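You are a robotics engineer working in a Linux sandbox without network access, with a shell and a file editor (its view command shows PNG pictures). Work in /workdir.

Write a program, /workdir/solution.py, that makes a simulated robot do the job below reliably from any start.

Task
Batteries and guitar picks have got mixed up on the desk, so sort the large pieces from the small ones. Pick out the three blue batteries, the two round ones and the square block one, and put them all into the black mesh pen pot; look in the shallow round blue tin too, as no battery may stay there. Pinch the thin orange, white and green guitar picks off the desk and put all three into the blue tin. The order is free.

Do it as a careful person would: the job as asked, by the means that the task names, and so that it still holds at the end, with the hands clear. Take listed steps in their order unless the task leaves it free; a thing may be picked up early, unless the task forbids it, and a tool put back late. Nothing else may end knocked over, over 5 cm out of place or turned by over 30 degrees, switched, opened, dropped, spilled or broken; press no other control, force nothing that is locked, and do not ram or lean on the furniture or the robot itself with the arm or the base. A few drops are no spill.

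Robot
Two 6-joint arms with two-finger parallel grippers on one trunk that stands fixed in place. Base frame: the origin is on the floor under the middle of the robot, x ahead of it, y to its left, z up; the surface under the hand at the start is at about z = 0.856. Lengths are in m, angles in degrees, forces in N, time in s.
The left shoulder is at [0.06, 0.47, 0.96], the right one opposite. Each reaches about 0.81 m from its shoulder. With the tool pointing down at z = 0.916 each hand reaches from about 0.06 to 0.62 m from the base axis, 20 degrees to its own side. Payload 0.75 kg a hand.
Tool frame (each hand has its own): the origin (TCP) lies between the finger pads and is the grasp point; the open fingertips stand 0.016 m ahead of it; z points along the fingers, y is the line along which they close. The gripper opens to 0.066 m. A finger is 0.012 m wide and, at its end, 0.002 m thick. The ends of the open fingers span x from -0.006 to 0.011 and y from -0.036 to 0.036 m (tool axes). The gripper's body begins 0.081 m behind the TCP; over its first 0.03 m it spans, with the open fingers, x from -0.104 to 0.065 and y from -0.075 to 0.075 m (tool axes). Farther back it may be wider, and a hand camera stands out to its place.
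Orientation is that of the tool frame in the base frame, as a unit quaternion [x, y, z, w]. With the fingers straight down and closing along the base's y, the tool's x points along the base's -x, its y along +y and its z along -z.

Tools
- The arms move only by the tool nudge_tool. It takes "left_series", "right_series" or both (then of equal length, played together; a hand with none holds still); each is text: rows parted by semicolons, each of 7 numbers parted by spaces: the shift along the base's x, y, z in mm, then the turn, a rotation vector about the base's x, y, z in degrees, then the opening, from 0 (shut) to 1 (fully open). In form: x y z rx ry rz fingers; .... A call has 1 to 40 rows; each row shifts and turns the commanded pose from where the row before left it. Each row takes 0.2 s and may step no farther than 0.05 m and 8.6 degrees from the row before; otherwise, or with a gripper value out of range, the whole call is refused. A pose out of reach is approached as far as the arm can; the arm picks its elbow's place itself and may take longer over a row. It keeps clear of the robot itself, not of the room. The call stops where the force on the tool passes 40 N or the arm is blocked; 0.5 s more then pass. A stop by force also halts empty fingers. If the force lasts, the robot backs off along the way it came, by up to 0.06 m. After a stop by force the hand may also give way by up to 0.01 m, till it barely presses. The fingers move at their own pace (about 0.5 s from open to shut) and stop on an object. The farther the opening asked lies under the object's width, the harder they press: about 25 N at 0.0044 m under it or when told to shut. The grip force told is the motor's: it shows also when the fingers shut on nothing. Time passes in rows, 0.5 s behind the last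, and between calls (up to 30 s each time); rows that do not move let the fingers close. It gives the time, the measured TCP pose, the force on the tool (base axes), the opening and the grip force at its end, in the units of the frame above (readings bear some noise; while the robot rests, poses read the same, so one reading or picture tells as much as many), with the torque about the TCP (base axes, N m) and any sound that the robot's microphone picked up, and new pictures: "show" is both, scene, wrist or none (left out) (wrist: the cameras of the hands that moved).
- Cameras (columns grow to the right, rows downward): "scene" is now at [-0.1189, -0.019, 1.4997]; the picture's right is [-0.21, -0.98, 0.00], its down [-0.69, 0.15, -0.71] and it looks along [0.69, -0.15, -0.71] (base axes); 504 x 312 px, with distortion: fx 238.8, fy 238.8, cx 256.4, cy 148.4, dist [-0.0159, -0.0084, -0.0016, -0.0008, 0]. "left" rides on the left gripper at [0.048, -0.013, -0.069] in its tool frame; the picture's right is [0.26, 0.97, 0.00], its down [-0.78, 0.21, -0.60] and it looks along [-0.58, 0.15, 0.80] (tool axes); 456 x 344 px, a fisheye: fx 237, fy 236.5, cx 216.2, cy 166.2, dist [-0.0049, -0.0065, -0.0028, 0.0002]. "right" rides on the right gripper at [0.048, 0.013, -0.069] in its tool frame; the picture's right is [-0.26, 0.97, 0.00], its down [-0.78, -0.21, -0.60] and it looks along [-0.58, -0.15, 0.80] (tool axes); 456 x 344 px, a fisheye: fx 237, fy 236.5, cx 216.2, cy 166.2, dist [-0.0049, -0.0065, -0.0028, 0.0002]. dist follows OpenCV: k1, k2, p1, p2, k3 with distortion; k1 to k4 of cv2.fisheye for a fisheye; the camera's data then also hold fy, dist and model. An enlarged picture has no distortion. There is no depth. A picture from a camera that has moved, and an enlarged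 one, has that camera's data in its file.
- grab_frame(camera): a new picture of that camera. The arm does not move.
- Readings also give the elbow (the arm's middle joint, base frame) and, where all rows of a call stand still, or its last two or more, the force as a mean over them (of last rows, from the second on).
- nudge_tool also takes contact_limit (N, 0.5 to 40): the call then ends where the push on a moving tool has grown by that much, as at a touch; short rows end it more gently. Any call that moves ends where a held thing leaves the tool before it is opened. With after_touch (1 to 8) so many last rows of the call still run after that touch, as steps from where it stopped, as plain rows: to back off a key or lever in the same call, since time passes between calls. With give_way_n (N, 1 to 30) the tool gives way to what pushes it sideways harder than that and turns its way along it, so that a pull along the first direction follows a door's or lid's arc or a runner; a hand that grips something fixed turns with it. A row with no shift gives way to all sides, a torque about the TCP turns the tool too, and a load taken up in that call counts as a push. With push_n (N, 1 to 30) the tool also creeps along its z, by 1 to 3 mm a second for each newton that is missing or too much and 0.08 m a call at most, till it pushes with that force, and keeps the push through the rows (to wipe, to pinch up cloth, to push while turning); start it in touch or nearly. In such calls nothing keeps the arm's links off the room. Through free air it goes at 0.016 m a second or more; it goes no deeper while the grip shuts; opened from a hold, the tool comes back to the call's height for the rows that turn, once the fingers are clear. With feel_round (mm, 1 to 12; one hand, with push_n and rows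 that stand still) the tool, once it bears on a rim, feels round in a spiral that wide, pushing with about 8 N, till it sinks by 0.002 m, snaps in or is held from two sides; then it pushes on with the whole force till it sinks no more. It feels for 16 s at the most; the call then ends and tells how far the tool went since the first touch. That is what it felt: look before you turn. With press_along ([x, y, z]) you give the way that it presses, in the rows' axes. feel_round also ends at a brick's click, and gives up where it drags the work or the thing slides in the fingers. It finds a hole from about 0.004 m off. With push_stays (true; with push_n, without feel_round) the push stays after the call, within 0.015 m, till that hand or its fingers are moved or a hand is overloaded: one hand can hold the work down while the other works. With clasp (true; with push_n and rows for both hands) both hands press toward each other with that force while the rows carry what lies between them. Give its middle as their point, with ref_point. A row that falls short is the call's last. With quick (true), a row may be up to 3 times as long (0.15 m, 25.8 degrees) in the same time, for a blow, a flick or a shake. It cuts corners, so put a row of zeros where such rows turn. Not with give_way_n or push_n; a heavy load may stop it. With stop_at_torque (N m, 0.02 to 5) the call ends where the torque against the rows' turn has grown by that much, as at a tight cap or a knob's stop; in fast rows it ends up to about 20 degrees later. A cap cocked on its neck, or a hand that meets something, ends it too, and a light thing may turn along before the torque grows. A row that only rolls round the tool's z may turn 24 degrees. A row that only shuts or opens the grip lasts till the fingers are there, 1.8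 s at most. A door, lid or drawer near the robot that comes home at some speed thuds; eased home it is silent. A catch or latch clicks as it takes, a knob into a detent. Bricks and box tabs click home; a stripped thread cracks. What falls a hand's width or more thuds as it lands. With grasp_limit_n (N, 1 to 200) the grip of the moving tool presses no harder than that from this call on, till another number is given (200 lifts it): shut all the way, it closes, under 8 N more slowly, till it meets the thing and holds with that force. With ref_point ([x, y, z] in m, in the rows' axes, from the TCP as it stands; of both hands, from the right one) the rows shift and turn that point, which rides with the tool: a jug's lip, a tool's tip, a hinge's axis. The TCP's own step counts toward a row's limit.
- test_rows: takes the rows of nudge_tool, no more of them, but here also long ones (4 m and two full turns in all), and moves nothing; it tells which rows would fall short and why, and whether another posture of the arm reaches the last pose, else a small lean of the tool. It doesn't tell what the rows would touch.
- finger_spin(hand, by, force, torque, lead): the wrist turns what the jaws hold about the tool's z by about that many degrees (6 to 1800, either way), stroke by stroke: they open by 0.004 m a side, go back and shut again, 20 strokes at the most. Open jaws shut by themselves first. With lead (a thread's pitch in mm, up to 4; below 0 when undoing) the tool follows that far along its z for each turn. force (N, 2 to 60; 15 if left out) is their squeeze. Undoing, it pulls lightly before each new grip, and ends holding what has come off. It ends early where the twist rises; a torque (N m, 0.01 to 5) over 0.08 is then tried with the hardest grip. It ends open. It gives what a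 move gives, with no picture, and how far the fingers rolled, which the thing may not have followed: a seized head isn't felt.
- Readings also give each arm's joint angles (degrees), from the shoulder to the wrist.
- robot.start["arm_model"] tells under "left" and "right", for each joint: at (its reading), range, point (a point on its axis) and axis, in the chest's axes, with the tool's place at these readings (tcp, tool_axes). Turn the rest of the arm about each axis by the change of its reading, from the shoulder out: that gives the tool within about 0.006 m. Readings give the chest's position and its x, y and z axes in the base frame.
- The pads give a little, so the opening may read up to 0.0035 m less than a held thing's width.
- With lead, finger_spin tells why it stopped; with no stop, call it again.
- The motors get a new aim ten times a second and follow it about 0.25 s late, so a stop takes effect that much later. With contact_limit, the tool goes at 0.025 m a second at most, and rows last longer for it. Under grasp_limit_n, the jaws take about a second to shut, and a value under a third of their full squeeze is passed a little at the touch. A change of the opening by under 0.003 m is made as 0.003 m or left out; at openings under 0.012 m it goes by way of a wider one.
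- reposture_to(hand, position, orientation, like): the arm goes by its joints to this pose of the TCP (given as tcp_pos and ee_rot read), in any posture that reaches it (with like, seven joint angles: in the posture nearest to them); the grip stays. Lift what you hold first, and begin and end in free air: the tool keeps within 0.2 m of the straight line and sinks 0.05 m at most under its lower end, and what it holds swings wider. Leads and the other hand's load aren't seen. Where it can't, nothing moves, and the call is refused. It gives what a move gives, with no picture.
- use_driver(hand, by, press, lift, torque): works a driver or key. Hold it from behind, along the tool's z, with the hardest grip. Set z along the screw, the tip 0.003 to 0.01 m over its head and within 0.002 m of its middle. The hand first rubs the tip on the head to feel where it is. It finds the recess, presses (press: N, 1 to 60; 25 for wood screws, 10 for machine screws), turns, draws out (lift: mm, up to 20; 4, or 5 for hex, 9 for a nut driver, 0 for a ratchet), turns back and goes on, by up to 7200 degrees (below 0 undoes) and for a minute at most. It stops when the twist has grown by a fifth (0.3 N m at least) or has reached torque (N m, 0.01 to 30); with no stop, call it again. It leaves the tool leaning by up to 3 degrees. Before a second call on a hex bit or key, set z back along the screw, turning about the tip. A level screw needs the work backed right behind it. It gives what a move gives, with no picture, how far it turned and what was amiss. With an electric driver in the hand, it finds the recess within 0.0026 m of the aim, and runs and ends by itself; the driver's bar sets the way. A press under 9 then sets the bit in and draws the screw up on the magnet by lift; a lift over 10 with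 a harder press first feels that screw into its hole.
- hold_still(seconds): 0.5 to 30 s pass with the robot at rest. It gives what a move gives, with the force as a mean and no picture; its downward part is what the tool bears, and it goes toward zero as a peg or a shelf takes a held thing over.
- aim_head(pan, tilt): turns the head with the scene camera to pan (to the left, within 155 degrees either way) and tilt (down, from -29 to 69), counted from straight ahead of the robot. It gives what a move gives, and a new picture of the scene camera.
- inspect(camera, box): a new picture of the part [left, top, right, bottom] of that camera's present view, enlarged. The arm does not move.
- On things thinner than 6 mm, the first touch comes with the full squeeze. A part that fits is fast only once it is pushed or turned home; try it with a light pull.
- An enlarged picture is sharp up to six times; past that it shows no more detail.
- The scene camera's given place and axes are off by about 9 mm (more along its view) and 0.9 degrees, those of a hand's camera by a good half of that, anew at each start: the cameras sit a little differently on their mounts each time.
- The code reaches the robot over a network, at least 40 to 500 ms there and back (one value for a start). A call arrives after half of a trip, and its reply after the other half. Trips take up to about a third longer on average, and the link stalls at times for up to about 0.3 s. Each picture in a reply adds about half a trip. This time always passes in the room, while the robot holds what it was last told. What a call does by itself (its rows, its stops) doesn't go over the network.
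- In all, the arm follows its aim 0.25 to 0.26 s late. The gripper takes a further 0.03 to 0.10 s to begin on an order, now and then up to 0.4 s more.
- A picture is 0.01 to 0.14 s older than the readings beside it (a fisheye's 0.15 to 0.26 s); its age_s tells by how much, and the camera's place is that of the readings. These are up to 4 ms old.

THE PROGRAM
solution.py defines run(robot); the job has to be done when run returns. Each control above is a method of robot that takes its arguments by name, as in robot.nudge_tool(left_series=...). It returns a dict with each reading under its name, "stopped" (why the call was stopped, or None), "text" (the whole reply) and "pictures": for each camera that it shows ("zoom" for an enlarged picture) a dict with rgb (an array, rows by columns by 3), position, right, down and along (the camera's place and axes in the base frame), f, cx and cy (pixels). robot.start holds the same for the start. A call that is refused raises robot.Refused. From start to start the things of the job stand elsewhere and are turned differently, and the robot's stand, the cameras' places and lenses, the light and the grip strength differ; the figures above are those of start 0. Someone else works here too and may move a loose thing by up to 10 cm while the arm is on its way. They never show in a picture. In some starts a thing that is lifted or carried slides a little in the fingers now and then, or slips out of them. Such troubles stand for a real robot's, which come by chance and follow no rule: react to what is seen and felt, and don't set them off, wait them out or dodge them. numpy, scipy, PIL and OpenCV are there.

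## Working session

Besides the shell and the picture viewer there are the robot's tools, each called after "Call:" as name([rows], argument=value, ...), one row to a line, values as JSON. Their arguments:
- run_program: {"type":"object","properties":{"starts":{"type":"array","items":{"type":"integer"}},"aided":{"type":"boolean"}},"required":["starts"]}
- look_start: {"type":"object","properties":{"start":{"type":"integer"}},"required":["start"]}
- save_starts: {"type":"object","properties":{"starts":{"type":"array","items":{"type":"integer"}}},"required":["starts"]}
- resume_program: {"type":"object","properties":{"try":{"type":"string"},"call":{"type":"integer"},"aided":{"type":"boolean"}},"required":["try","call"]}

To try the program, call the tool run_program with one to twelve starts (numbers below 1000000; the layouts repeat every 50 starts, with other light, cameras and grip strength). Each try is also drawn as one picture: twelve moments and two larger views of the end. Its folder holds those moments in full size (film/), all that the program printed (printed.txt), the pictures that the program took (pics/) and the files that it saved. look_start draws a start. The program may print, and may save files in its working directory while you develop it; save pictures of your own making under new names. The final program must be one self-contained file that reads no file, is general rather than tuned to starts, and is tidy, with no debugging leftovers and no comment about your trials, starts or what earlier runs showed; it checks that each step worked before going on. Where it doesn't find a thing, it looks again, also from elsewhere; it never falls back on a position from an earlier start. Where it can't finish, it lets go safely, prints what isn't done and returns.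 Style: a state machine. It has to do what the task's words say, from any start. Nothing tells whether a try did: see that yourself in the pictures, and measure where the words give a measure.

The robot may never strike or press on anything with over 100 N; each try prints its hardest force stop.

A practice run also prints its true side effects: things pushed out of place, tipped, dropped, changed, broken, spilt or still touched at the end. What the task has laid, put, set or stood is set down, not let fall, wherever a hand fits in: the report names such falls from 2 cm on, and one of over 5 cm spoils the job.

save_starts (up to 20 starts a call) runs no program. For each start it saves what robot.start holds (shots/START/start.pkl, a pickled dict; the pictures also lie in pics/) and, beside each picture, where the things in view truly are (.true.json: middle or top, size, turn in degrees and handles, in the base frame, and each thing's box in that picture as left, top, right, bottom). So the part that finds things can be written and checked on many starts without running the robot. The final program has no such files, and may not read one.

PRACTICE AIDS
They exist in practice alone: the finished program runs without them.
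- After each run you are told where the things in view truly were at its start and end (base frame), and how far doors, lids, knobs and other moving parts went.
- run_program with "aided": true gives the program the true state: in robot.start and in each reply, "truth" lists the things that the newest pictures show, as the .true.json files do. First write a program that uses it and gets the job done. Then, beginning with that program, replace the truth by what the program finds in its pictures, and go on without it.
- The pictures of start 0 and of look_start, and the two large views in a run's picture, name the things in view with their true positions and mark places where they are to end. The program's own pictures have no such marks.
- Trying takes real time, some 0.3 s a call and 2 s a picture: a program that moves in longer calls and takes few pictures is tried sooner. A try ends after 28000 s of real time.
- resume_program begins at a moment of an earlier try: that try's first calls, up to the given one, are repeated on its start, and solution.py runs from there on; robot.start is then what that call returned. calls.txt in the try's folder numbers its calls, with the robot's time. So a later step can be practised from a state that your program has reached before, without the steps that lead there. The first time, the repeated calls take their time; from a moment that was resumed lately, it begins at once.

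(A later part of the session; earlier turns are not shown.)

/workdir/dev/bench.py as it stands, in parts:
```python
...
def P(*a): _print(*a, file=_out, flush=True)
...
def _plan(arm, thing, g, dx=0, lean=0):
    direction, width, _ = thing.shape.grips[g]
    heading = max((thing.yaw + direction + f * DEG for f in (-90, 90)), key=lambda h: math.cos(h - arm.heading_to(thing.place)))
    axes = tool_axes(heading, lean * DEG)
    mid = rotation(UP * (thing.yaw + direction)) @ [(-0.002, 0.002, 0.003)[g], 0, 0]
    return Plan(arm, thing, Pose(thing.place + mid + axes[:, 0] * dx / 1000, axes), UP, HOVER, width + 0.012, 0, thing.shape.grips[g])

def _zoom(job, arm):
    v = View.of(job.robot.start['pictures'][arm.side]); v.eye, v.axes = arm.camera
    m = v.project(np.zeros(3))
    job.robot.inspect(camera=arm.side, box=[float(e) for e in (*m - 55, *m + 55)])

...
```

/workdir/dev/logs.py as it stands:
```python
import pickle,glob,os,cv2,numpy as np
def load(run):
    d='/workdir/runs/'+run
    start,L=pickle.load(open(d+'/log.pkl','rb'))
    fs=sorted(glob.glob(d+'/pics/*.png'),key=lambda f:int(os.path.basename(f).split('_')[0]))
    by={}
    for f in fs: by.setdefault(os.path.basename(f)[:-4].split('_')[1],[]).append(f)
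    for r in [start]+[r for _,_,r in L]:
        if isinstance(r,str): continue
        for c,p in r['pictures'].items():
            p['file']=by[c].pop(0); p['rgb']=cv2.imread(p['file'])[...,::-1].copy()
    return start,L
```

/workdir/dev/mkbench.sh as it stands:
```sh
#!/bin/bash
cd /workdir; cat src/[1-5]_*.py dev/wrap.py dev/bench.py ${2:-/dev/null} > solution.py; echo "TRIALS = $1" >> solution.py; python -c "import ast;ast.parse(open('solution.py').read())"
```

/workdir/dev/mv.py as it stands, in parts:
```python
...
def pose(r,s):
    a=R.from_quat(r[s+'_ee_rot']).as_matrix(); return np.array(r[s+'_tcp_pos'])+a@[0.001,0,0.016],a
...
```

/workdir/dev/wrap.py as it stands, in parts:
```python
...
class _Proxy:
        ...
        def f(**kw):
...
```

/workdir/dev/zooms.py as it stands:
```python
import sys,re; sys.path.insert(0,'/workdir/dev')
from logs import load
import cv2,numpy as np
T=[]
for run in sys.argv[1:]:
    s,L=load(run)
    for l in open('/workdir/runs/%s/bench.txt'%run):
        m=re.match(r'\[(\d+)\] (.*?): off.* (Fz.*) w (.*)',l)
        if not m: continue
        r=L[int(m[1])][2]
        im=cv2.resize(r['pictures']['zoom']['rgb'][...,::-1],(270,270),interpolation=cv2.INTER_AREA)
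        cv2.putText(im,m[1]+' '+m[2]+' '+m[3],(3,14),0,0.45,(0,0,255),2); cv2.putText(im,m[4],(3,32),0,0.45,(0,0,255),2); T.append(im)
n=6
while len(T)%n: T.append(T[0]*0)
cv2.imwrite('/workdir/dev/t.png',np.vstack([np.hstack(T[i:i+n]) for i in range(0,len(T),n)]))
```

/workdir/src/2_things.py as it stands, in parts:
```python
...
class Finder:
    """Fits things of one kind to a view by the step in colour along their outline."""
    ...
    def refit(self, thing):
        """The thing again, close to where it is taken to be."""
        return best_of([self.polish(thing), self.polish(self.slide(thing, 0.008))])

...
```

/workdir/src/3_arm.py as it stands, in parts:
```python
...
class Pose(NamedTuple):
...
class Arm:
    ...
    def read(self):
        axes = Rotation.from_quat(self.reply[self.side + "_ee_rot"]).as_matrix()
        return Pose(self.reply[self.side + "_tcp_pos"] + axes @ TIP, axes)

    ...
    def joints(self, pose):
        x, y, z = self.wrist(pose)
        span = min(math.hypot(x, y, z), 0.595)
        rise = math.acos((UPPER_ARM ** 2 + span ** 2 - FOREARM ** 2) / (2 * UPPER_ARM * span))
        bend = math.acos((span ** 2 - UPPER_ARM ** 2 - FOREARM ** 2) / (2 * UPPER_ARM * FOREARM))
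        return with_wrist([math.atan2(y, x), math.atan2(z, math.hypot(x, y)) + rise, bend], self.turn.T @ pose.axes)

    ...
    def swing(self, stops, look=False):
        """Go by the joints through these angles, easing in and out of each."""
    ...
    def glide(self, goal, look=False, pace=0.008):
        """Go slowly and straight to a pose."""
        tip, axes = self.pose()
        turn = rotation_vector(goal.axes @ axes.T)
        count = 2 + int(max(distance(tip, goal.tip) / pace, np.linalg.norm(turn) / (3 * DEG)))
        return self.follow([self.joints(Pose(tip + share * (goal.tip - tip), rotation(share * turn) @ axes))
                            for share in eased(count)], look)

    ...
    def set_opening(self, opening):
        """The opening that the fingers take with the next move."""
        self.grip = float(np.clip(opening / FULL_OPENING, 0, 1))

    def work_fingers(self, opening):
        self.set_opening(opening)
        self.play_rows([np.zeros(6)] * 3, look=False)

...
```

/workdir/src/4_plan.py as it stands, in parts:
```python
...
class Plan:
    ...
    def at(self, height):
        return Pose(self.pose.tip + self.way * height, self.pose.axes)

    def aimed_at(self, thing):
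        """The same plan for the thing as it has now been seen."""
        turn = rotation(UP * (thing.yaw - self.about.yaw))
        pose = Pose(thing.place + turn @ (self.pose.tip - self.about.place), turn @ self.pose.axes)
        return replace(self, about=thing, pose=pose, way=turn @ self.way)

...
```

View /workdir/dev/t.png

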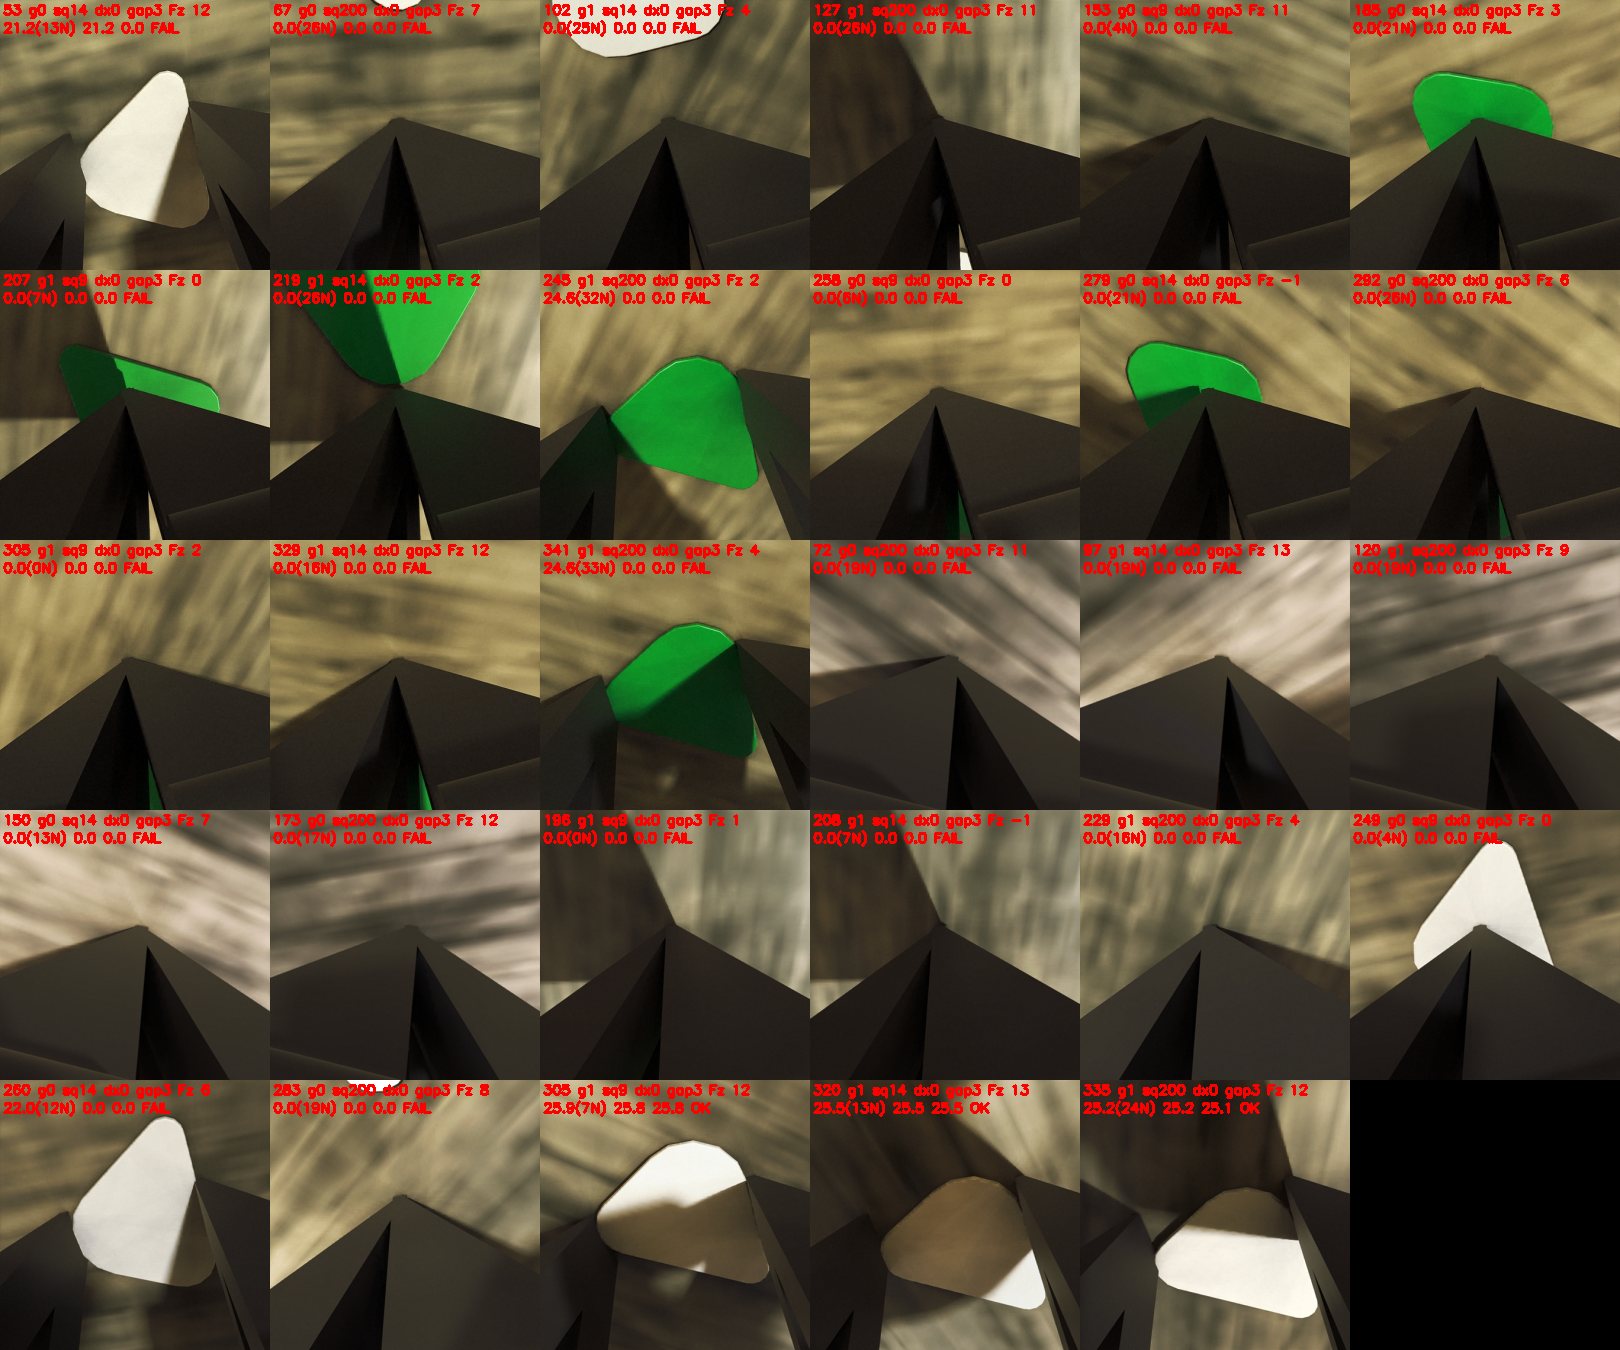

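```bash
cd /workdir && cat > dev/b2.py <<'E'

def _touch(arm, goal, step=0.0015):
    still = 0
    for k in range(14):
        z = arm.read().tip[2]
        arm.glide(Pose(np.append(goal.tip[:2], arm.pose().tip[2] - step), goal.axes), pace=0.004)
        if z - arm.read().tip[2] < 0.0003 and arm.pose().tip[2] < goal.tip[2] + 0.003 and arm.reply[arm.side + '_force'][2] > 7.5: return k
    return -1

def _trial(job, arm, thing, home, g, dx, lean):
    plan = _plan(arm, thing, g, dx, lean); w = plan.grip[1] * 1000
    arm.squeeze = 200; arm.set_opening(plan.opening)
    arm.swing([arm.joints(plan.at(0.03))])
    v = arm.glide(plan.at(0.01), look=True)
    thing = Finder(v, thing.kind).refit(thing); plan = plan.aimed_at(thing)
    arm.set_opening(plan.grip[1] + 0.0065)
    arm.glide(plan.at(0.004)); k = _touch(arm, plan.pose)
    p = arm.pose()
    def rec(tag):
        P('[%d] g%d dx%d l%d %s: off' % (len(_LOG), g, dx, lean, tag), (arm.pose().tip - plan.pose.tip) @ plan.pose.axes * 1000, 'Fz %.0f' % arm.reply[arm.side + '_force'][2], 'w %.1f(%.0fN)' % (arm.opening * 1000, arm.reply[arm.side + '_gripper_force'])); _zoom(job, arm)
    rec('open')
    for o in (1, -0.5, -1.5, -2.5, -4):
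        try:
            if o < 1: arm.work_fingers((w + o + 3.3) / 1000)
            arm.work_fingers((w + o) / 1000)
        except Trouble as t: P(str(t))
        rec('%.1f' % o)
    arm.work_fingers(plan.opening); arm.glide(plan.at(0.05))
    return thing
E
dev/mkbench.sh "[(0,0,0),(1,0,0),(0,0,4)]" dev/b2.py
```

```text
(no output)
```

Call:
run_program(starts=[1,3], aided=true)

```text
start 1: the program ran to its end; ended at 117 s after 101 calls; force stops 0; side effects: none; picture: runs/017_start1/film.png
truly, at the start (base frame, m): aa battery middle [0.43, -0.05, 0.867], turned -90.0 degrees; pen pot middle [0.545, -0.05, 0.905], turned -90.0 degrees; aa battery middle [0.429, -0.379, 0.863], turned 18.0 degrees; block battery middle [0.475, 0.125, 0.88], turned -77.0 degrees; guitar pick middle [0.529, 0.03, 0.857], turned -91.0 degrees; pick tin middle [0.43, -0.05, 0.867], turned -90.0 degrees; guitar pick middle [0.401, -0.254, 0.857], turned -105.0 degrees; guitar pick middle [0.515, -0.124, 0.857], turned 59.0 degrees; Space key middle [0.587, 0.51, 0.873], slid to -0.0 (shut 0.0, open 0.003); right Alt key middle [0.589, 0.44, 0.873], slid to -0.0 (shut 0.0, open 0.003); Sys key middle [0.589, 0.416, 0.873], slid to -0.0 (shut 0.0, open 0.003); Menu key middle [0.59, 0.393, 0.873], slid to -0.0 (shut 0.0, open 0.003); M key middle [0.607, 0.475, 0.873], slid to -0.0 (shut 0.0, open 0.003); N key middle [0.606, 0.494, 0.873], slid to -0.0 (shut 0.0, open 0.003); comma key middle [0.607, 0.457, 0.873], slid to -0.0 (shut 0.0, open 0.003); B key middle [0.606, 0.513, 0.873], slid to -0.0 (shut 0.0, open 0.003)
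truly, at the end (base frame, m): aa battery middle [0.43, -0.05, 0.867], turned -90.0 degrees; pen pot middle [0.545, -0.05, 0.905], turned -90.0 degrees; aa battery middle [0.429, -0.379, 0.863], turned 18.0 degrees; block battery middle [0.475, 0.125, 0.88], turned -77.0 degrees; guitar pick middle [0.529, 0.03, 0.857], turned -91.0 degrees; pick tin middle [0.43, -0.05, 0.867], turned -90.0 degrees; guitar pick middle [0.365, -0.242, 0.857], turned -119.0 degrees; guitar pick middle [0.515, -0.124, 0.857], turned 59.0 degrees; patch cable plug middle [0.613, -0.12, 0.862], turned 180.0 degrees; patch cable plug middle [0.613, -0.075, 0.862], turned -180.0 degrees; patch cable plug middle [0.693, -0.15, 0.862], turned 180.0 degrees; Space key middle [0.587, 0.51, 0.873], slid to -0.0 (shut 0.0, open 0.003); right Alt key middle [0.589, 0.44, 0.873], slid to -0.0 (shut 0.0, open 0.003); Sys key middle [0.589, 0.416, 0.873], slid to -0.0 (shut 0.0, open 0.003); right click button middle [0.626, 0.011, 0.876], slid to -0.0 (shut 0.0, open 0.001); Alt key middle [0.585, 0.581, 0.873], slid to -0.0 (shut 0.0, open 0.003)
truly, parts that move: Space key slides from 0 (shut) to 3 (open) mm: -0 at the start, -0 to -0 on the way, -0 at the end; right Alt key slides from 0 (shut) to 3 (open) mm: -0 at the start, -0 to -0 on the way, -0 at the end; Sys key slides from 0 (shut) to 3 (open) mm: -0 at the start, -0 to -0 on the way, -0 at the end; Menu key slides from 0 (shut) to 3 (open) mm: -0 at the start, -0 to -0 on the way, -0 at the end; M key slides from 0 (shut) to 3 (open) mm: -0 at the start, -0 to -0 on the way, -0 at the end; N key slides from 0 (shut) to 3 (open) mm: -0 at the start, -0 to -0 on the way, -0 at the end; comma key slides from 0 (shut) to 3 (open) mm: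 -0 at the start, -0 to -0 on the way, -0 at the end; B key slides from 0 (shut) to 3 (open) mm: -0 at the start, -0 to -0 on the way, -0 at the end
pr su t=117 cpu=7

start 3: the program ran to its end; ended at 186 s after 113 calls; force stops 0; side effects: none; picture: runs/017_start3/film.png
truly, at the start (base frame, m): aa battery middle [0.43, 0.0, 0.867], turned -90.0 degrees; pen pot middle [0.545, 0.0, 0.905], turned -90.0 degrees; aa battery middle [0.392, -0.221, 0.863], turned 97.0 degrees; block battery middle [0.458, 0.204, 0.88], turned 165.0 degrees; guitar pick middle [0.335, 0.117, 0.857], turned 155.0 degrees; pick tin middle [0.43, 0.0, 0.867], turned -90.0 degrees; guitar pick middle [0.379, -0.116, 0.857], turned -114.0 degrees; guitar pick middle [0.477, -0.246, 0.857], turned -132.0 degrees; left click button middle [0.621, 0.097, 0.876], slid to -0.0 (shut 0.0, open 0.001); right click button middle [0.626, 0.061, 0.876], slid to -0.0 (shut 0.0, open 0.001)
truly, at the end (base frame, m): aa battery middle [0.43, 0.0, 0.867], turned -90.0 degrees; pen pot middle [0.545, 0.0, 0.905], turned -90.0 degrees; aa battery middle [0.392, -0.221, 0.863], turned 97.0 degrees; block battery middle [0.458, 0.204, 0.88], turned 165.0 degrees; guitar pick middle [0.413, 0.166, 0.857], turned 140.0 degrees; pick tin middle [0.43, 0.0, 0.867], turned -90.0 degrees; guitar pick middle [0.379, -0.116, 0.857], turned -114.0 degrees; guitar pick middle [0.477, -0.246, 0.857], turned -132.0 degrees; left click button middle [0.621, 0.097, 0.876], slid to -0.0 (shut 0.0, open 0.001); right click button middle [0.626, 0.061, 0.876], slid to -0.0 (shut 0.0, open 0.001); trackball middle [0.648, 0.082, 0.872], turned -82.0 degrees; USB stick middle [0.658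, 0.194, 0.86], turned 20.0 degrees; number pad 0 key middle [0.593, 0.321, 0.873], slid to -0.0 (shut 0.0, open 0.003); patch cable plug middle [0.613, -0.025, 0.862], turned -180.0 degrees; trackball ball middle [0.687, 0.088, 0.894], turned -90.0 degrees; Down key middle [0.592, 0.374, 0.873], slid to -0.0 (shut 0.0, open 0.003)
truly, parts that move: left click button slides from 0 (shut) to 1 (open) mm: -0 at the start, -0 to -0 on the way, -0 at the end; right click button slides from 0 (shut) to 1 (open) mm: -0 at the start, -0 to -0 on the way, -0 at the end; number pad comma key slides from 0 (shut) to 3 (open) mm: -0 at the start, -0 to -0 on the way, -0 at the end; right Alt key slides from 0 (shut) to 3 (open) mm: -0 at the start, -0 to -0 on the way, -0 at the end; Sys key slides from 0 (shut) to 3 (open) mm: -0 at the start, -0 to -0 on the way, -0 at the end; Menu key slides from 0 (shut) to 3 (open) mm: -0 at the start, -0 to -0 on the way, -0 at the end; right Ctrl key slides from 0 (shut) to 3 (open) mm: -0 at the start, -0 to -0 on the way, -0 at the end; Space key slides from 0 (shut) to 3 (open) mm: -0 at the start, -0 to -0 on the way, -0 at the end
pr su t=185 cpu=7
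```

```bash
cd /workdir; cat runs/017_start*/bench.txt; python dev/zooms.py 017_start1 017_start3
```

```text
[33] g0 dx0 l0 open: off [-0.3  0.3  1.6] Fz 16 w 29.0(0N)
[35] g0 dx0 l0 1.0: off [-0.7  0.9  1.5] Fz 11 w 24.1(1N)
[38] g0 dx0 l0 -0.5: off [-1.   0.2  1.5] Fz 13 w 22.3(4N)
the right arm was stopped: stopped in row 3 (right hand): the held thing left the tool; the commanded pose is now the measured one
[41] g0 dx0 l0 -1.5: off [-2.1  0.5  1.5] Fz -1 w 19.7(0N)
[44] g0 dx0 l0 -2.5: off [-2.4  0.4  1. ] Fz 2 w 19.7(0N)
[47] g0 dx0 l0 -4.0: off [-2.2  0.3  1.1] Fz 0 w 18.6(0N)
[59] g1 dx0 l0 open: off [0.8 0.4 2. ] Fz 12 w 32.2(0N)
[61] g1 dx0 l0 1.0: off [0.6 0.8 1.8] Fz 12 w 27.8(3N)
[64] g1 dx0 l0 -0.5: off [0.3 0.5 1.8] Fz 9 w 25.8(4N)
[67] g1 dx0 l0 -1.5: off [0.3 0.4 1.8] Fz 12 w 25.8(5N)
the right arm was stopped: stopped in row 2 (right hand): the held thing left the tool; the commanded pose is now the measured one
[70] g1 dx0 l0 -2.5: off [0.3 0.4 1.7] Fz 1 w 23.2(1N)
[73] g1 dx0 l0 -4.0: off [0.1 0.6 1.5] Fz -0 w 22.3(0N)
[84] g0 dx0 l4 open: off [-0.5 -0.6  0.8] Fz 14 w 28.7(0N)
[86] g0 dx0 l4 1.0: off [-0.2  1.4  0.9] Fz 11 w 23.5(0N)
[89] g0 dx0 l4 -0.5: off [-0.7  1.8  1. ] Fz 11 w 22.6(3N)
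[92] g0 dx0 l4 -1.5: off [-0.6  1.8  1. ] Fz 12 w 20.9(4N)
[95] g0 dx0 l4 -2.5: off [-0.5  1.   1.1] Fz 10 w 19.7(1N)
[98] g0 dx0 l4 -4.0: off [-0.6  0.7  0.8] Fz 14 w 19.4(2N)
drag lean 20 push 3 asked [66.2 15. ] hand [59.7 11.1 -0. ] pick [59.6 12.6  0. ] F [-11.4, 6.1, 8.2] None
[43] g0 dx0 l0 open: off [ 1.   0.5 -0.6] Fz 13 w 29.5(1N)
[45] g0 dx0 l0 1.0: off [ 0.6 -0.8 -0.2] Fz 11 w 24.4(2N)
[48] g0 dx0 l0 -0.5: off [-0.8 -0.1 -0.2] Fz 10 w 22.5(3N)
[51] g0 dx0 l0 -1.5: off [-1.  -0.  -0.3] Fz 2 w 22.3(7N)
the left arm was stopped: stopped in row 3 (left hand): the held thing left the tool; the commanded pose is now the measured one
[54] g0 dx0 l0 -2.5: off [-1.1 -0.  -0.3] Fz 3 w 18.3(0N)
[57] g0 dx0 l0 -4.0: off [-1.2  0.4 -0.4] Fz 1 w 18.2(0N)
[71] g1 dx0 l0 open: off [-0.4 -0.6 -1. ] Fz 16 w 32.5(1N)
[73] g1 dx0 l0 1.0: off [-0.4  1.5 -0.9] Fz 17 w 28.3(2N)
[76] g1 dx0 l0 -0.5: off [-0.4  1.7 -1.1] Fz -0 w 26.0(4N)
[79] g1 dx0 l0 -1.5: off [-0.4  1.7 -1.1] Fz 1 w 25.8(7N)
the left arm was stopped: stopped in row 2 (left hand): the held thing left the tool; the commanded pose is now the measured one
[82] g1 dx0 l0 -2.5: off [-0.3  1.7 -1.1] Fz 1 w 21.8(0N)
[85] g1 dx0 l0 -4.0: off [-0.3  1.8 -1.1] Fz 1 w 21.6(0N)
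[96] g0 dx0 l4 open: off [ 0.1  1.7 -1. ] Fz 10 w 28.1(0N)
[98] g0 dx0 l4 1.0: off [ 0.4 -0.9 -1. ] Fz 9 w 23.2(1N)
[101] g0 dx0 l4 -0.5: off [ 0.5 -0.3 -1.2] Fz 2 w 22.5(0N)
[104] g0 dx0 l4 -1.5: off [ 0.6 -0.3 -1.2] Fz 1 w 22.5(0N)
[107] g0 dx0 l4 -2.5: off [ 0.5 -0.4 -1.2] Fz 1 w 19.5(0N)
[110] g0 dx0 l4 -4.0: off [ 0.4  0.1 -1. ] Fz 2 w 18.2(0N)
```

View /workdir/dev/t.png

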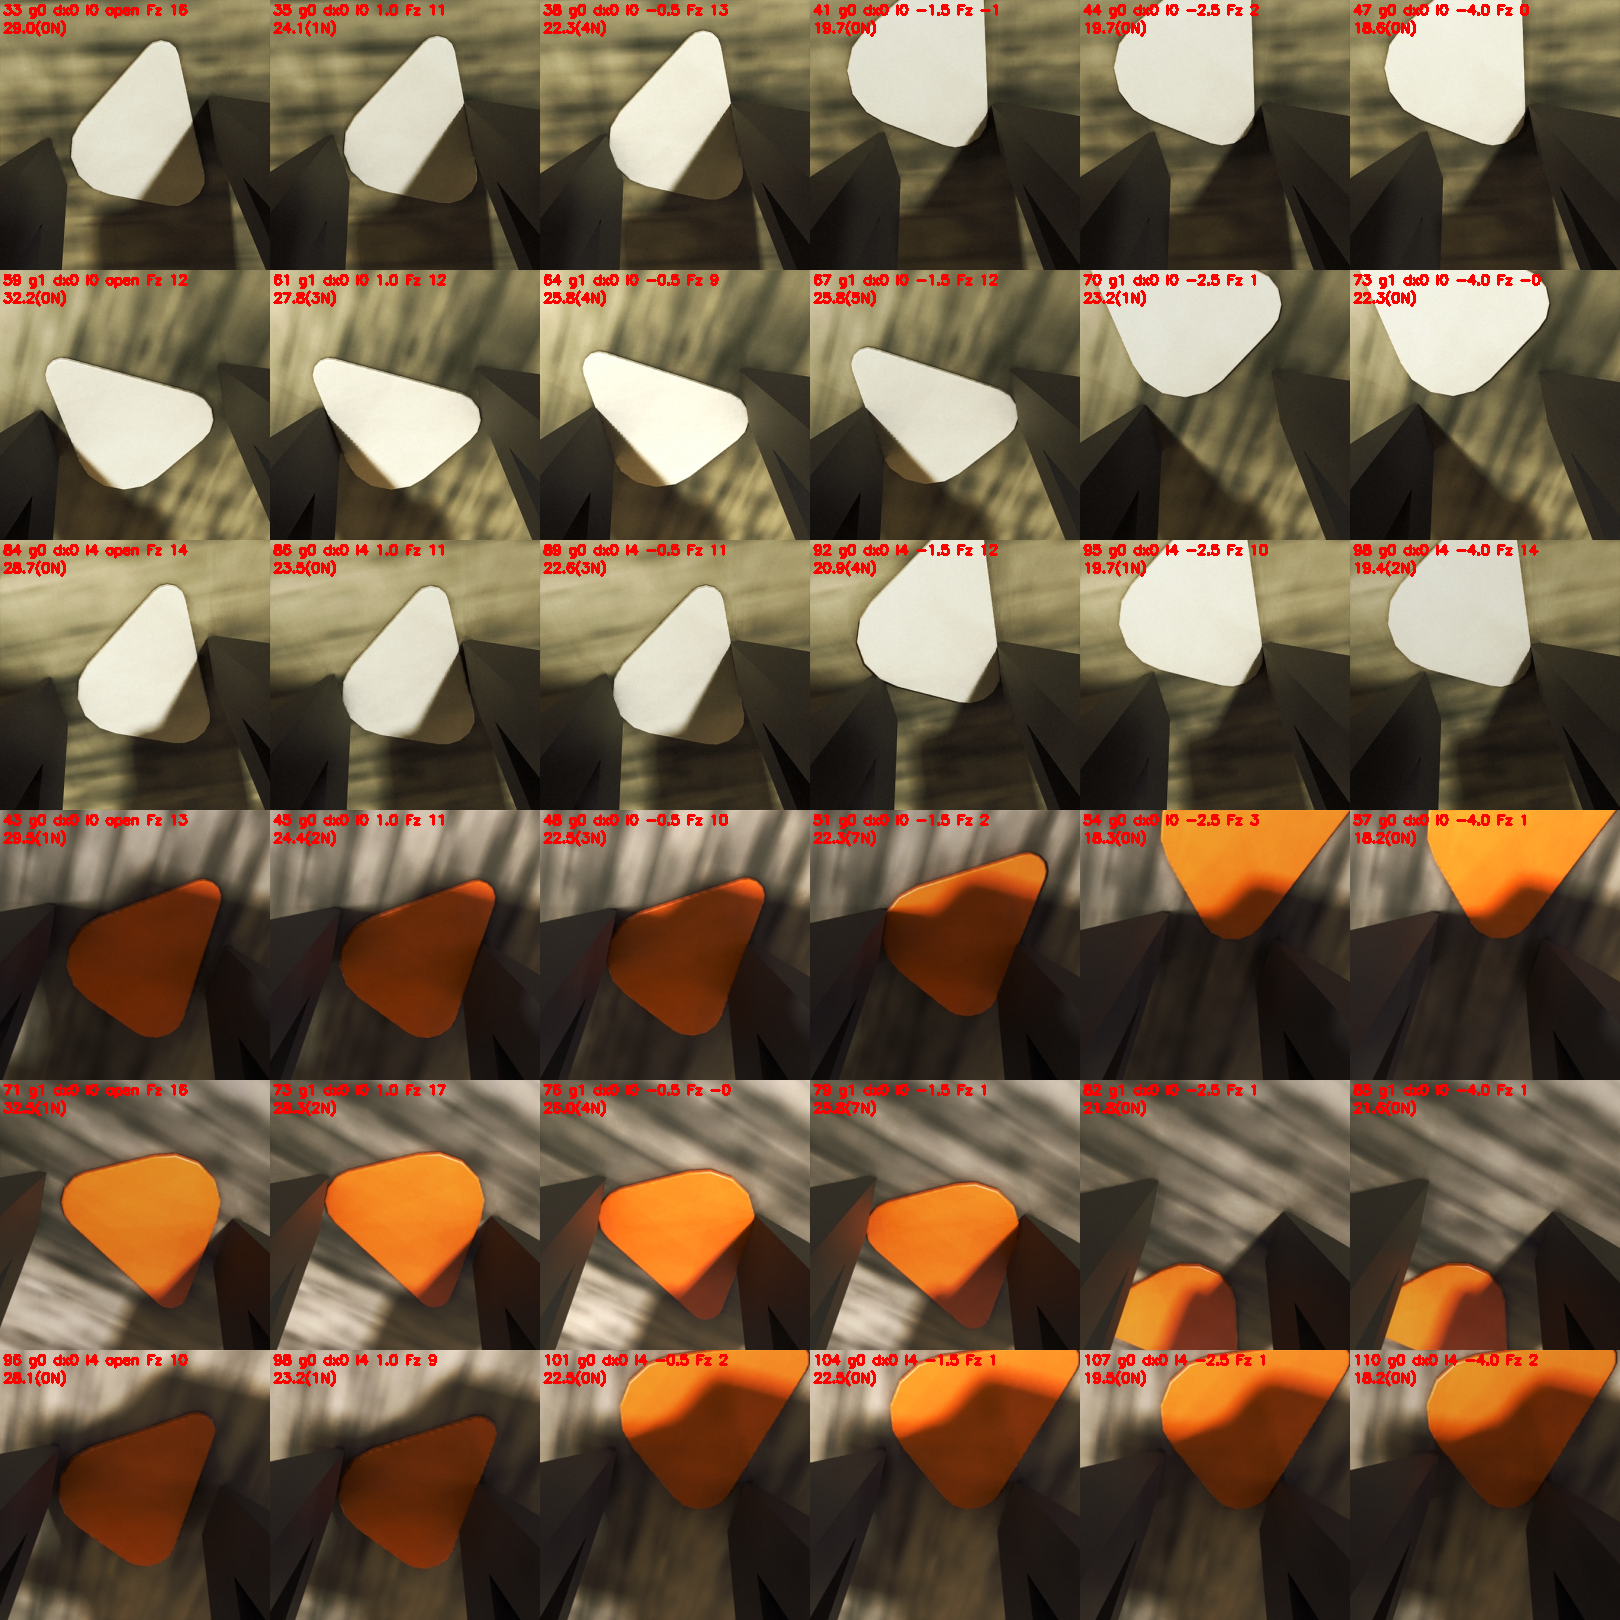

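```bash
cd /workdir; wc -l src/*.py dev/bench.py dev/b2.py; cat src/3_arm.py
```

```text
  267 src/1_base.py
  272 src/2_things.py
  289 src/3_arm.py
  218 src/4_plan.py
  366 src/5_job.py
   96 dev/bench.py
   29 dev/b2.py
 1537 total
# ---------------------------------------------------------------------------------------------
# The gripper's shape, and finding its camera's place on it

TIP = np.array([0.001, 0.0, 0.016])     # the fingertips' ends, from the tool's origin
FULL_OPENING = 0.066
DOWN = np.diag([-1.0, 1.0, -1.0])


class Pose(NamedTuple):
    tip: np.ndarray
    axes: np.ndarray

    def placed(self, points):
        return points @ self.axes.T + self.tip

    def own(self, points):
        return (points - self.tip) @ self.axes


def tool_axes(heading, lean=0.0, roll=0.0):
    """Fingers that close across the heading and point down, leaning out along it and rolled to its left."""
    return rotation(UP * heading) @ rotation([roll, 0, 0]) @ rotation([0, -lean, 0]) @ DOWN


def finger_points(opening, side):
    back = np.linspace(0, 0.09, 16)
    half = np.interp(back, (0, 0.051, 0.073, 0.082), (0.005, 0.0205, 0.029, 0.026))
    inner = opening / 2 + 0.085 * back
    outer = opening / 2 + np.interp(back, (0, 0.055, 0.09), (0.0015, 0.0245, 0.028))
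    return np.concatenate([np.stack([k * half, side * y, -back], 1) for k in (-1, 0, 1) for y in (inner, outer)])


def both_fingers(opening):
    return np.concatenate([finger_points(opening, -1), finger_points(opening, 1)])


def plate(x_range, y_half, back):
    return prism(product(np.linspace(*x_range, 5), np.linspace(-y_half, y_half, 7)), -back)


HOUSING = np.concatenate([plate((-0.035, 0.035), 0.075, 0.091), plate((0.035, 0.068), 0.03, 0.082),
                          plate((-0.104, -0.035), 0.045, 0.097), prism(ring(0.045, 12), -0.14, -0.18, -0.216)])


def fingertip_outline(opening, side):
    """Points and tangents of a fingertip's outline as the hand's camera sees it."""
    outer = np.array([0.005, side * (opening / 2 + 0.00145), 0])
    near = np.array([0.005, side * opening / 2, 0])
    far = np.array([-0.0049, side * (opening / 2 - 0.0001), -0.00045])
    chain = [outer + (0.0037, side * 0.0062, -0.016), outer, near, far, far + (-0.0054, side * 0.0016, -0.016)]
    points, tangents = [], []
    for start, end, count in zip(chain, chain[1:], (14, 2, 12, 12)):
        points.append(start + (np.arange(count)[:, None] + 0.5) / count * (end - start))
        tangents.append(np.tile((end - start) / distance(start, end), (count, 1)))
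    return np.concatenate(points), np.concatenate(tangents)


def fit_fingertips(view, opening):
    """Correct a view's pose, given in the hand's frame, by the dark fingertips. Tells whether they fit."""
    gray = view.rgb.mean(2)
    level = np.log(blur(gray, 0.7) + 15)
    zoom = view.focal[0] / 237

    def outline(side):
        points, tangents = fingertip_outline(opening, side)
        pixels = view.project(points)
        normals = (view.project(points + 1e-4 * tangents) - pixels)[:, ::-1] * (1, -1)
        normals *= np.sign(((pixels - pixels.mean(0)) * normals).sum()) / np.hypot(*normals.T)[:, None]
        return points, pixels, normals

    def solve(errors):
        eye, axes = view.eye, view.axes

        def residuals(x):
            view.eye, view.axes = eye + x[:3], rotation([x[3], 0, x[4]]) @ axes
            return np.concatenate([errors(), x[3:] / 0.002])

        return residuals(least_squares(residuals, np.zeros(5), loss="soft_l1", x_scale=0.01).x)[:-2]

    for reach in (int(34 * zoom), int(6 * zoom)):
        ends, seen = [], []
        for points, pixels, normals in map(outline, (-1, 1)):
            size = (2 * reach + 1,) * 2
            scores = sum(np.tanh((cv2.getRectSubPix(level, size, tuple(pixel + step))
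                                  - cv2.getRectSubPix(level, size, tuple(pixel - step))) / 0.7)
                         for pixel, step in zip(pixels, 1.5 * zoom * normals))
            ends.append(points[14:16].mean(0))
            seen.append(pixels[14:16].mean(0) + cv2.minMaxLoc(scores)[3] - reach)
        solve(lambda: 0.2 * (view.project(np.array(ends)) - seen).ravel())
    steps = np.arange(-12, 13) * 0.25 * math.sqrt(zoom)
    for _ in range(2):
        points, pixels, normals = map(np.concatenate, zip(outline(-1), outline(1)))
        rises = np.maximum(np.diff(sample(gray, pixels[:, None] + steps[:, None] * normals[:, None], 0)), 0)
        edges = (rises ** 2 @ (steps[1:] + steps[:-1]) / 2) / ((rises ** 2).sum(1) + 1e-6)
        sharp = rises.sum(1) > 25
        if sharp.mean() < 0.7:
            return False
        misses = solve(lambda: 3 * (((view.project(points) - pixels) * normals).sum(1) - edges)[sharp]) / 3
    return np.sqrt(np.mean(misses ** 2)) < 0.4 * zoom


# ---------------------------------------------------------------------------------------------
# An arm

UPPER_ARM, FOREARM, HAND = 0.3059, 0.300, 0.200
WRIST_TO_TOOL = np.array([[0.0, 0, 1], [0, 1, 0], [-1, 0, 0]])
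JOINT_PLAY = np.array([0.1, 0.8, 0.4, 0.15, 0.15, 0.15]) * DEG     # by which friction holds a joint back


class Trouble(Exception):
    """A step did not go as it should."""


def forearm_axes(joints):
    return rotation(UP * joints[0]) @ rotation([0, joints[2] - joints[1], 0])


def with_wrist(joints, axes):
    """The waist, shoulder and elbow angles given, followed by the wrist angles that give these tool axes."""
    m = forearm_axes(joints).T @ axes @ WRIST_TO_TOOL.T
    return np.array([*joints[:3], math.atan2(m[1, 0], -m[2, 0]), math.acos(np.clip(m[0, 0], -1, 1)),
                     math.atan2(m[0, 1], m[0, 2])])


def eased(count):
    steps = np.arange(1, count + 1) / count
    return steps * steps * (3 - 2 * steps)


class Arm:
    def __init__(self, robot, side, desk):
        self.robot, self.side, self.desk = robot, side, desk
        self.sign = 1 if side == "left" else -1
        self.shoulder = np.array([0.06, 0.47 * self.sign, 0.96])
        self.reply = robot.start
        self.grip, self.squeeze = 1.0, 200
        self.play = np.zeros(6)                             # from -1 to 1: the way each joint last went
        self.shift, self.turn = np.zeros(3), np.eye(3)      # from the pose as read to the true one
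        self.load = None                                    # corners of the held thing, in the hand's frame
        self.pairs = None                                   # grain matches of the latest view
        view, read = View.of(robot.start["pictures"][side]), self.read()
        self.camera = Pose(read.own(view.eye), read.axes.T @ view.axes)

    def read(self):
        axes = Rotation.from_quat(self.reply[self.side + "_ee_rot"]).as_matrix()
        return Pose(self.reply[self.side + "_tcp_pos"] + axes @ TIP, axes)

    def pose(self):
        return self.corrected(self.read())

    def corrected(self, read):
        return Pose(read.tip + self.shift, self.turn @ read.axes)

    @property
    def opening(self):
        return self.reply[self.side + "_gripper_width"]

    def holds(self):
        return self.load is not None and self.opening > 0.008

    def heading_to(self, place):
        return math.atan2(place[1] - self.shoulder[1], place[0] - self.shoulder[0])

    def wrist(self, pose):
        """The wrist's centre, from the shoulder."""
        return pose.tip - self.shift - self.turn.T @ pose.axes @ (TIP + UP * HAND) - self.shoulder

    def stretch(self, pose):
        return float(np.linalg.norm(self.wrist(pose)))

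    def joints(self, pose):
        x, y, z = self.wrist(pose)
        span = min(math.hypot(x, y, z), 0.595)
        rise = math.acos((UPPER_ARM ** 2 + span ** 2 - FOREARM ** 2) / (2 * UPPER_ARM * span))
        bend = math.acos((span ** 2 - UPPER_ARM ** 2 - FOREARM ** 2) / (2 * UPPER_ARM * FOREARM))
        return with_wrist([math.atan2(y, x), math.atan2(z, math.hypot(x, y)) + rise, bend], self.turn.T @ pose.axes)

    def tool(self, joints):
        """The tool's origin and axes, as they would be read at these joint angles."""
        forearm = forearm_axes(joints)
        axes = (forearm @ rotation([joints[3], 0, 0]) @ rotation([0, joints[4], 0]) @ rotation([joints[5], 0, 0])
                @ WRIST_TO_TOOL)
        elbow = rotation(UP * joints[0]) @ [UPPER_ARM * math.cos(joints[1]), 0, UPPER_ARM * math.sin(joints[1])]
        return self.shoulder + elbow + FOREARM * forearm[:, 0] + HAND * axes[:, 2], axes

    def pose_at(self, joints):
        origin, axes = self.tool(joints)
        return self.corrected(Pose(origin + axes @ TIP, axes))

    def lifted(self, joints, rise, fold=0.0):
        """These angles with the arm raised at the shoulder and drawn in at the elbow, the tool turned as before."""
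        return with_wrist(joints[:3] + (0, rise + fold / 2, fold), self.tool(joints)[1])

    def play_rows(self, rows, look):
        """Send rows of shifts and turns; with look, returns the located view at their end."""
        rows = list(rows) + [np.zeros(6)] * (2 if look else 1)
        for first in range(0, len(rows), 40):
            series = ";".join(" ".join("%.3f" % value for value in (*row[:3] * 1000, *row[3:] / DEG, self.grip))
                              for row in rows[first:first + 40])
            show = "wrist" if look and first + 40 >= len(rows) else "none"
            self.reply = self.robot.nudge_tool(**{self.side + "_series": series}, show=show,
                                               grasp_limit_n=self.squeeze)
            if self.load is not None and not self.holds():
                raise Trouble("the %s hand has lost its load" % self.side)
            if self.reply["stopped"]:
                self.play[:] = 0
                raise Trouble("the %s arm was stopped: %s" % (self.side, self.reply["stopped"]))
        return self.locate(self.reply["pictures"][self.side]) if look else None

    def follow(self, path, look=False):
        """Go through joint angles, a row each, leading every joint by its play in the way that it goes."""
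        here = self.joints(self.pose())
        origin, axes = self.tool(here + self.play * JOINT_PLAY)
        rows = []
        for joints in path:
            self.play = np.clip(self.play + (joints - here) / (0.04 * DEG), -1, 1)
            next_origin, next_axes = self.tool(joints + self.play * JOINT_PLAY)
            shift, turn = next_origin - origin, rotation_vector(next_axes @ axes.T)
            parts = 1 + int(max(np.linalg.norm(shift) / 0.048, np.linalg.norm(turn) / (8.4 * DEG)))
            rows += [np.concatenate([shift, turn]) / parts] * parts
            here, origin, axes = joints, next_origin, next_axes
        return self.play_rows(rows, look)

    def swing(self, stops, look=False):
        """Go by the joints through these angles, easing in and out of each."""
        here, path = self.joints(self.pose()), []
        for stop in stops:
            start, end = self.pose_at(here), self.pose_at(stop)
            count = 2 + int(max(distance(start.tip, end.tip) / 0.026, np.abs(stop - here).max() / (5.5 * DEG)))
            path += [here + share * (stop - here) for share in eased(count)]
            here = stop
        return self.follow(path, look)

    def glide(self, goal, look=False, pace=0.008):
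        """Go slowly and straight to a pose."""
        tip, axes = self.pose()
        turn = rotation_vector(goal.axes @ axes.T)
        count = 2 + int(max(distance(tip, goal.tip) / pace, np.linalg.norm(turn) / (3 * DEG)))
        return self.follow([self.joints(Pose(tip + share * (goal.tip - tip), rotation(share * turn) @ axes))
                            for share in eased(count)], look)

    def settle(self, goal, tolerance):
        """Glide to a pose, and again while the readings fall short of it. Returns the distance left."""
        for _ in range(3):
            self.glide(goal)
            if distance(self.pose().tip, goal.tip) < tolerance:
                break
        return distance(self.pose().tip, goal.tip)

    def set_opening(self, opening):
        """The opening that the fingers take with the next move."""
        self.grip = float(np.clip(opening / FULL_OPENING, 0, 1))

    def work_fingers(self, opening):
        self.set_opening(opening)
        self.play_rows([np.zeros(6)] * 3, look=False)

    def locate(self, picture):
        """Turn a picture of the hand's camera into a view on the map, and correct the hand's pose by it."""
        view, pose, read = View.of(picture), self.pose(), self.read()
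        view.eye, view.axes = pose.placed(self.camera.tip), pose.axes @ self.camera.axes
        rows, columns = np.indices(view.clear.shape)
        view.clear = np.hypot(columns - view.centre[0], rows - view.centre[1]) < 230
        for part in (finger_points(self.opening, -1), finger_points(self.opening, 1), self.load):
            if part is not None:
                view.clear &= ~view.silhouette(pose.placed(part), 8)
        self.pairs = self.desk.locate(view)
        if self.pairs is not None:
            axes = view.axes @ self.camera.axes.T
            self.shift, self.turn = view.eye - axes @ self.camera.tip - read.tip, axes @ read.axes.T
        return view

    def look(self):
        return self.locate(self.robot.grab_frame(camera=self.side)["pictures"][self.side])

    def calibrate(self):
        """Find where the camera sits on the hand, from the open fingertips against the desk."""
        view = View.of(self.robot.start["pictures"][self.side])
        view.eye, view.axes = self.camera
        middle = view.project(np.array([0, 0, -0.003]))
        box = [float(edge) for edge in (*middle - 120, *middle + 120)]
        view = View.of(self.robot.inspect(camera=self.side, box=box)["pictures"]["zoom"])
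        view.eye, view.axes = self.camera
        fits = fit_fingertips(view, self.opening)
        if fits:
            self.camera = Pose(view.eye, view.axes)
        return fits
```

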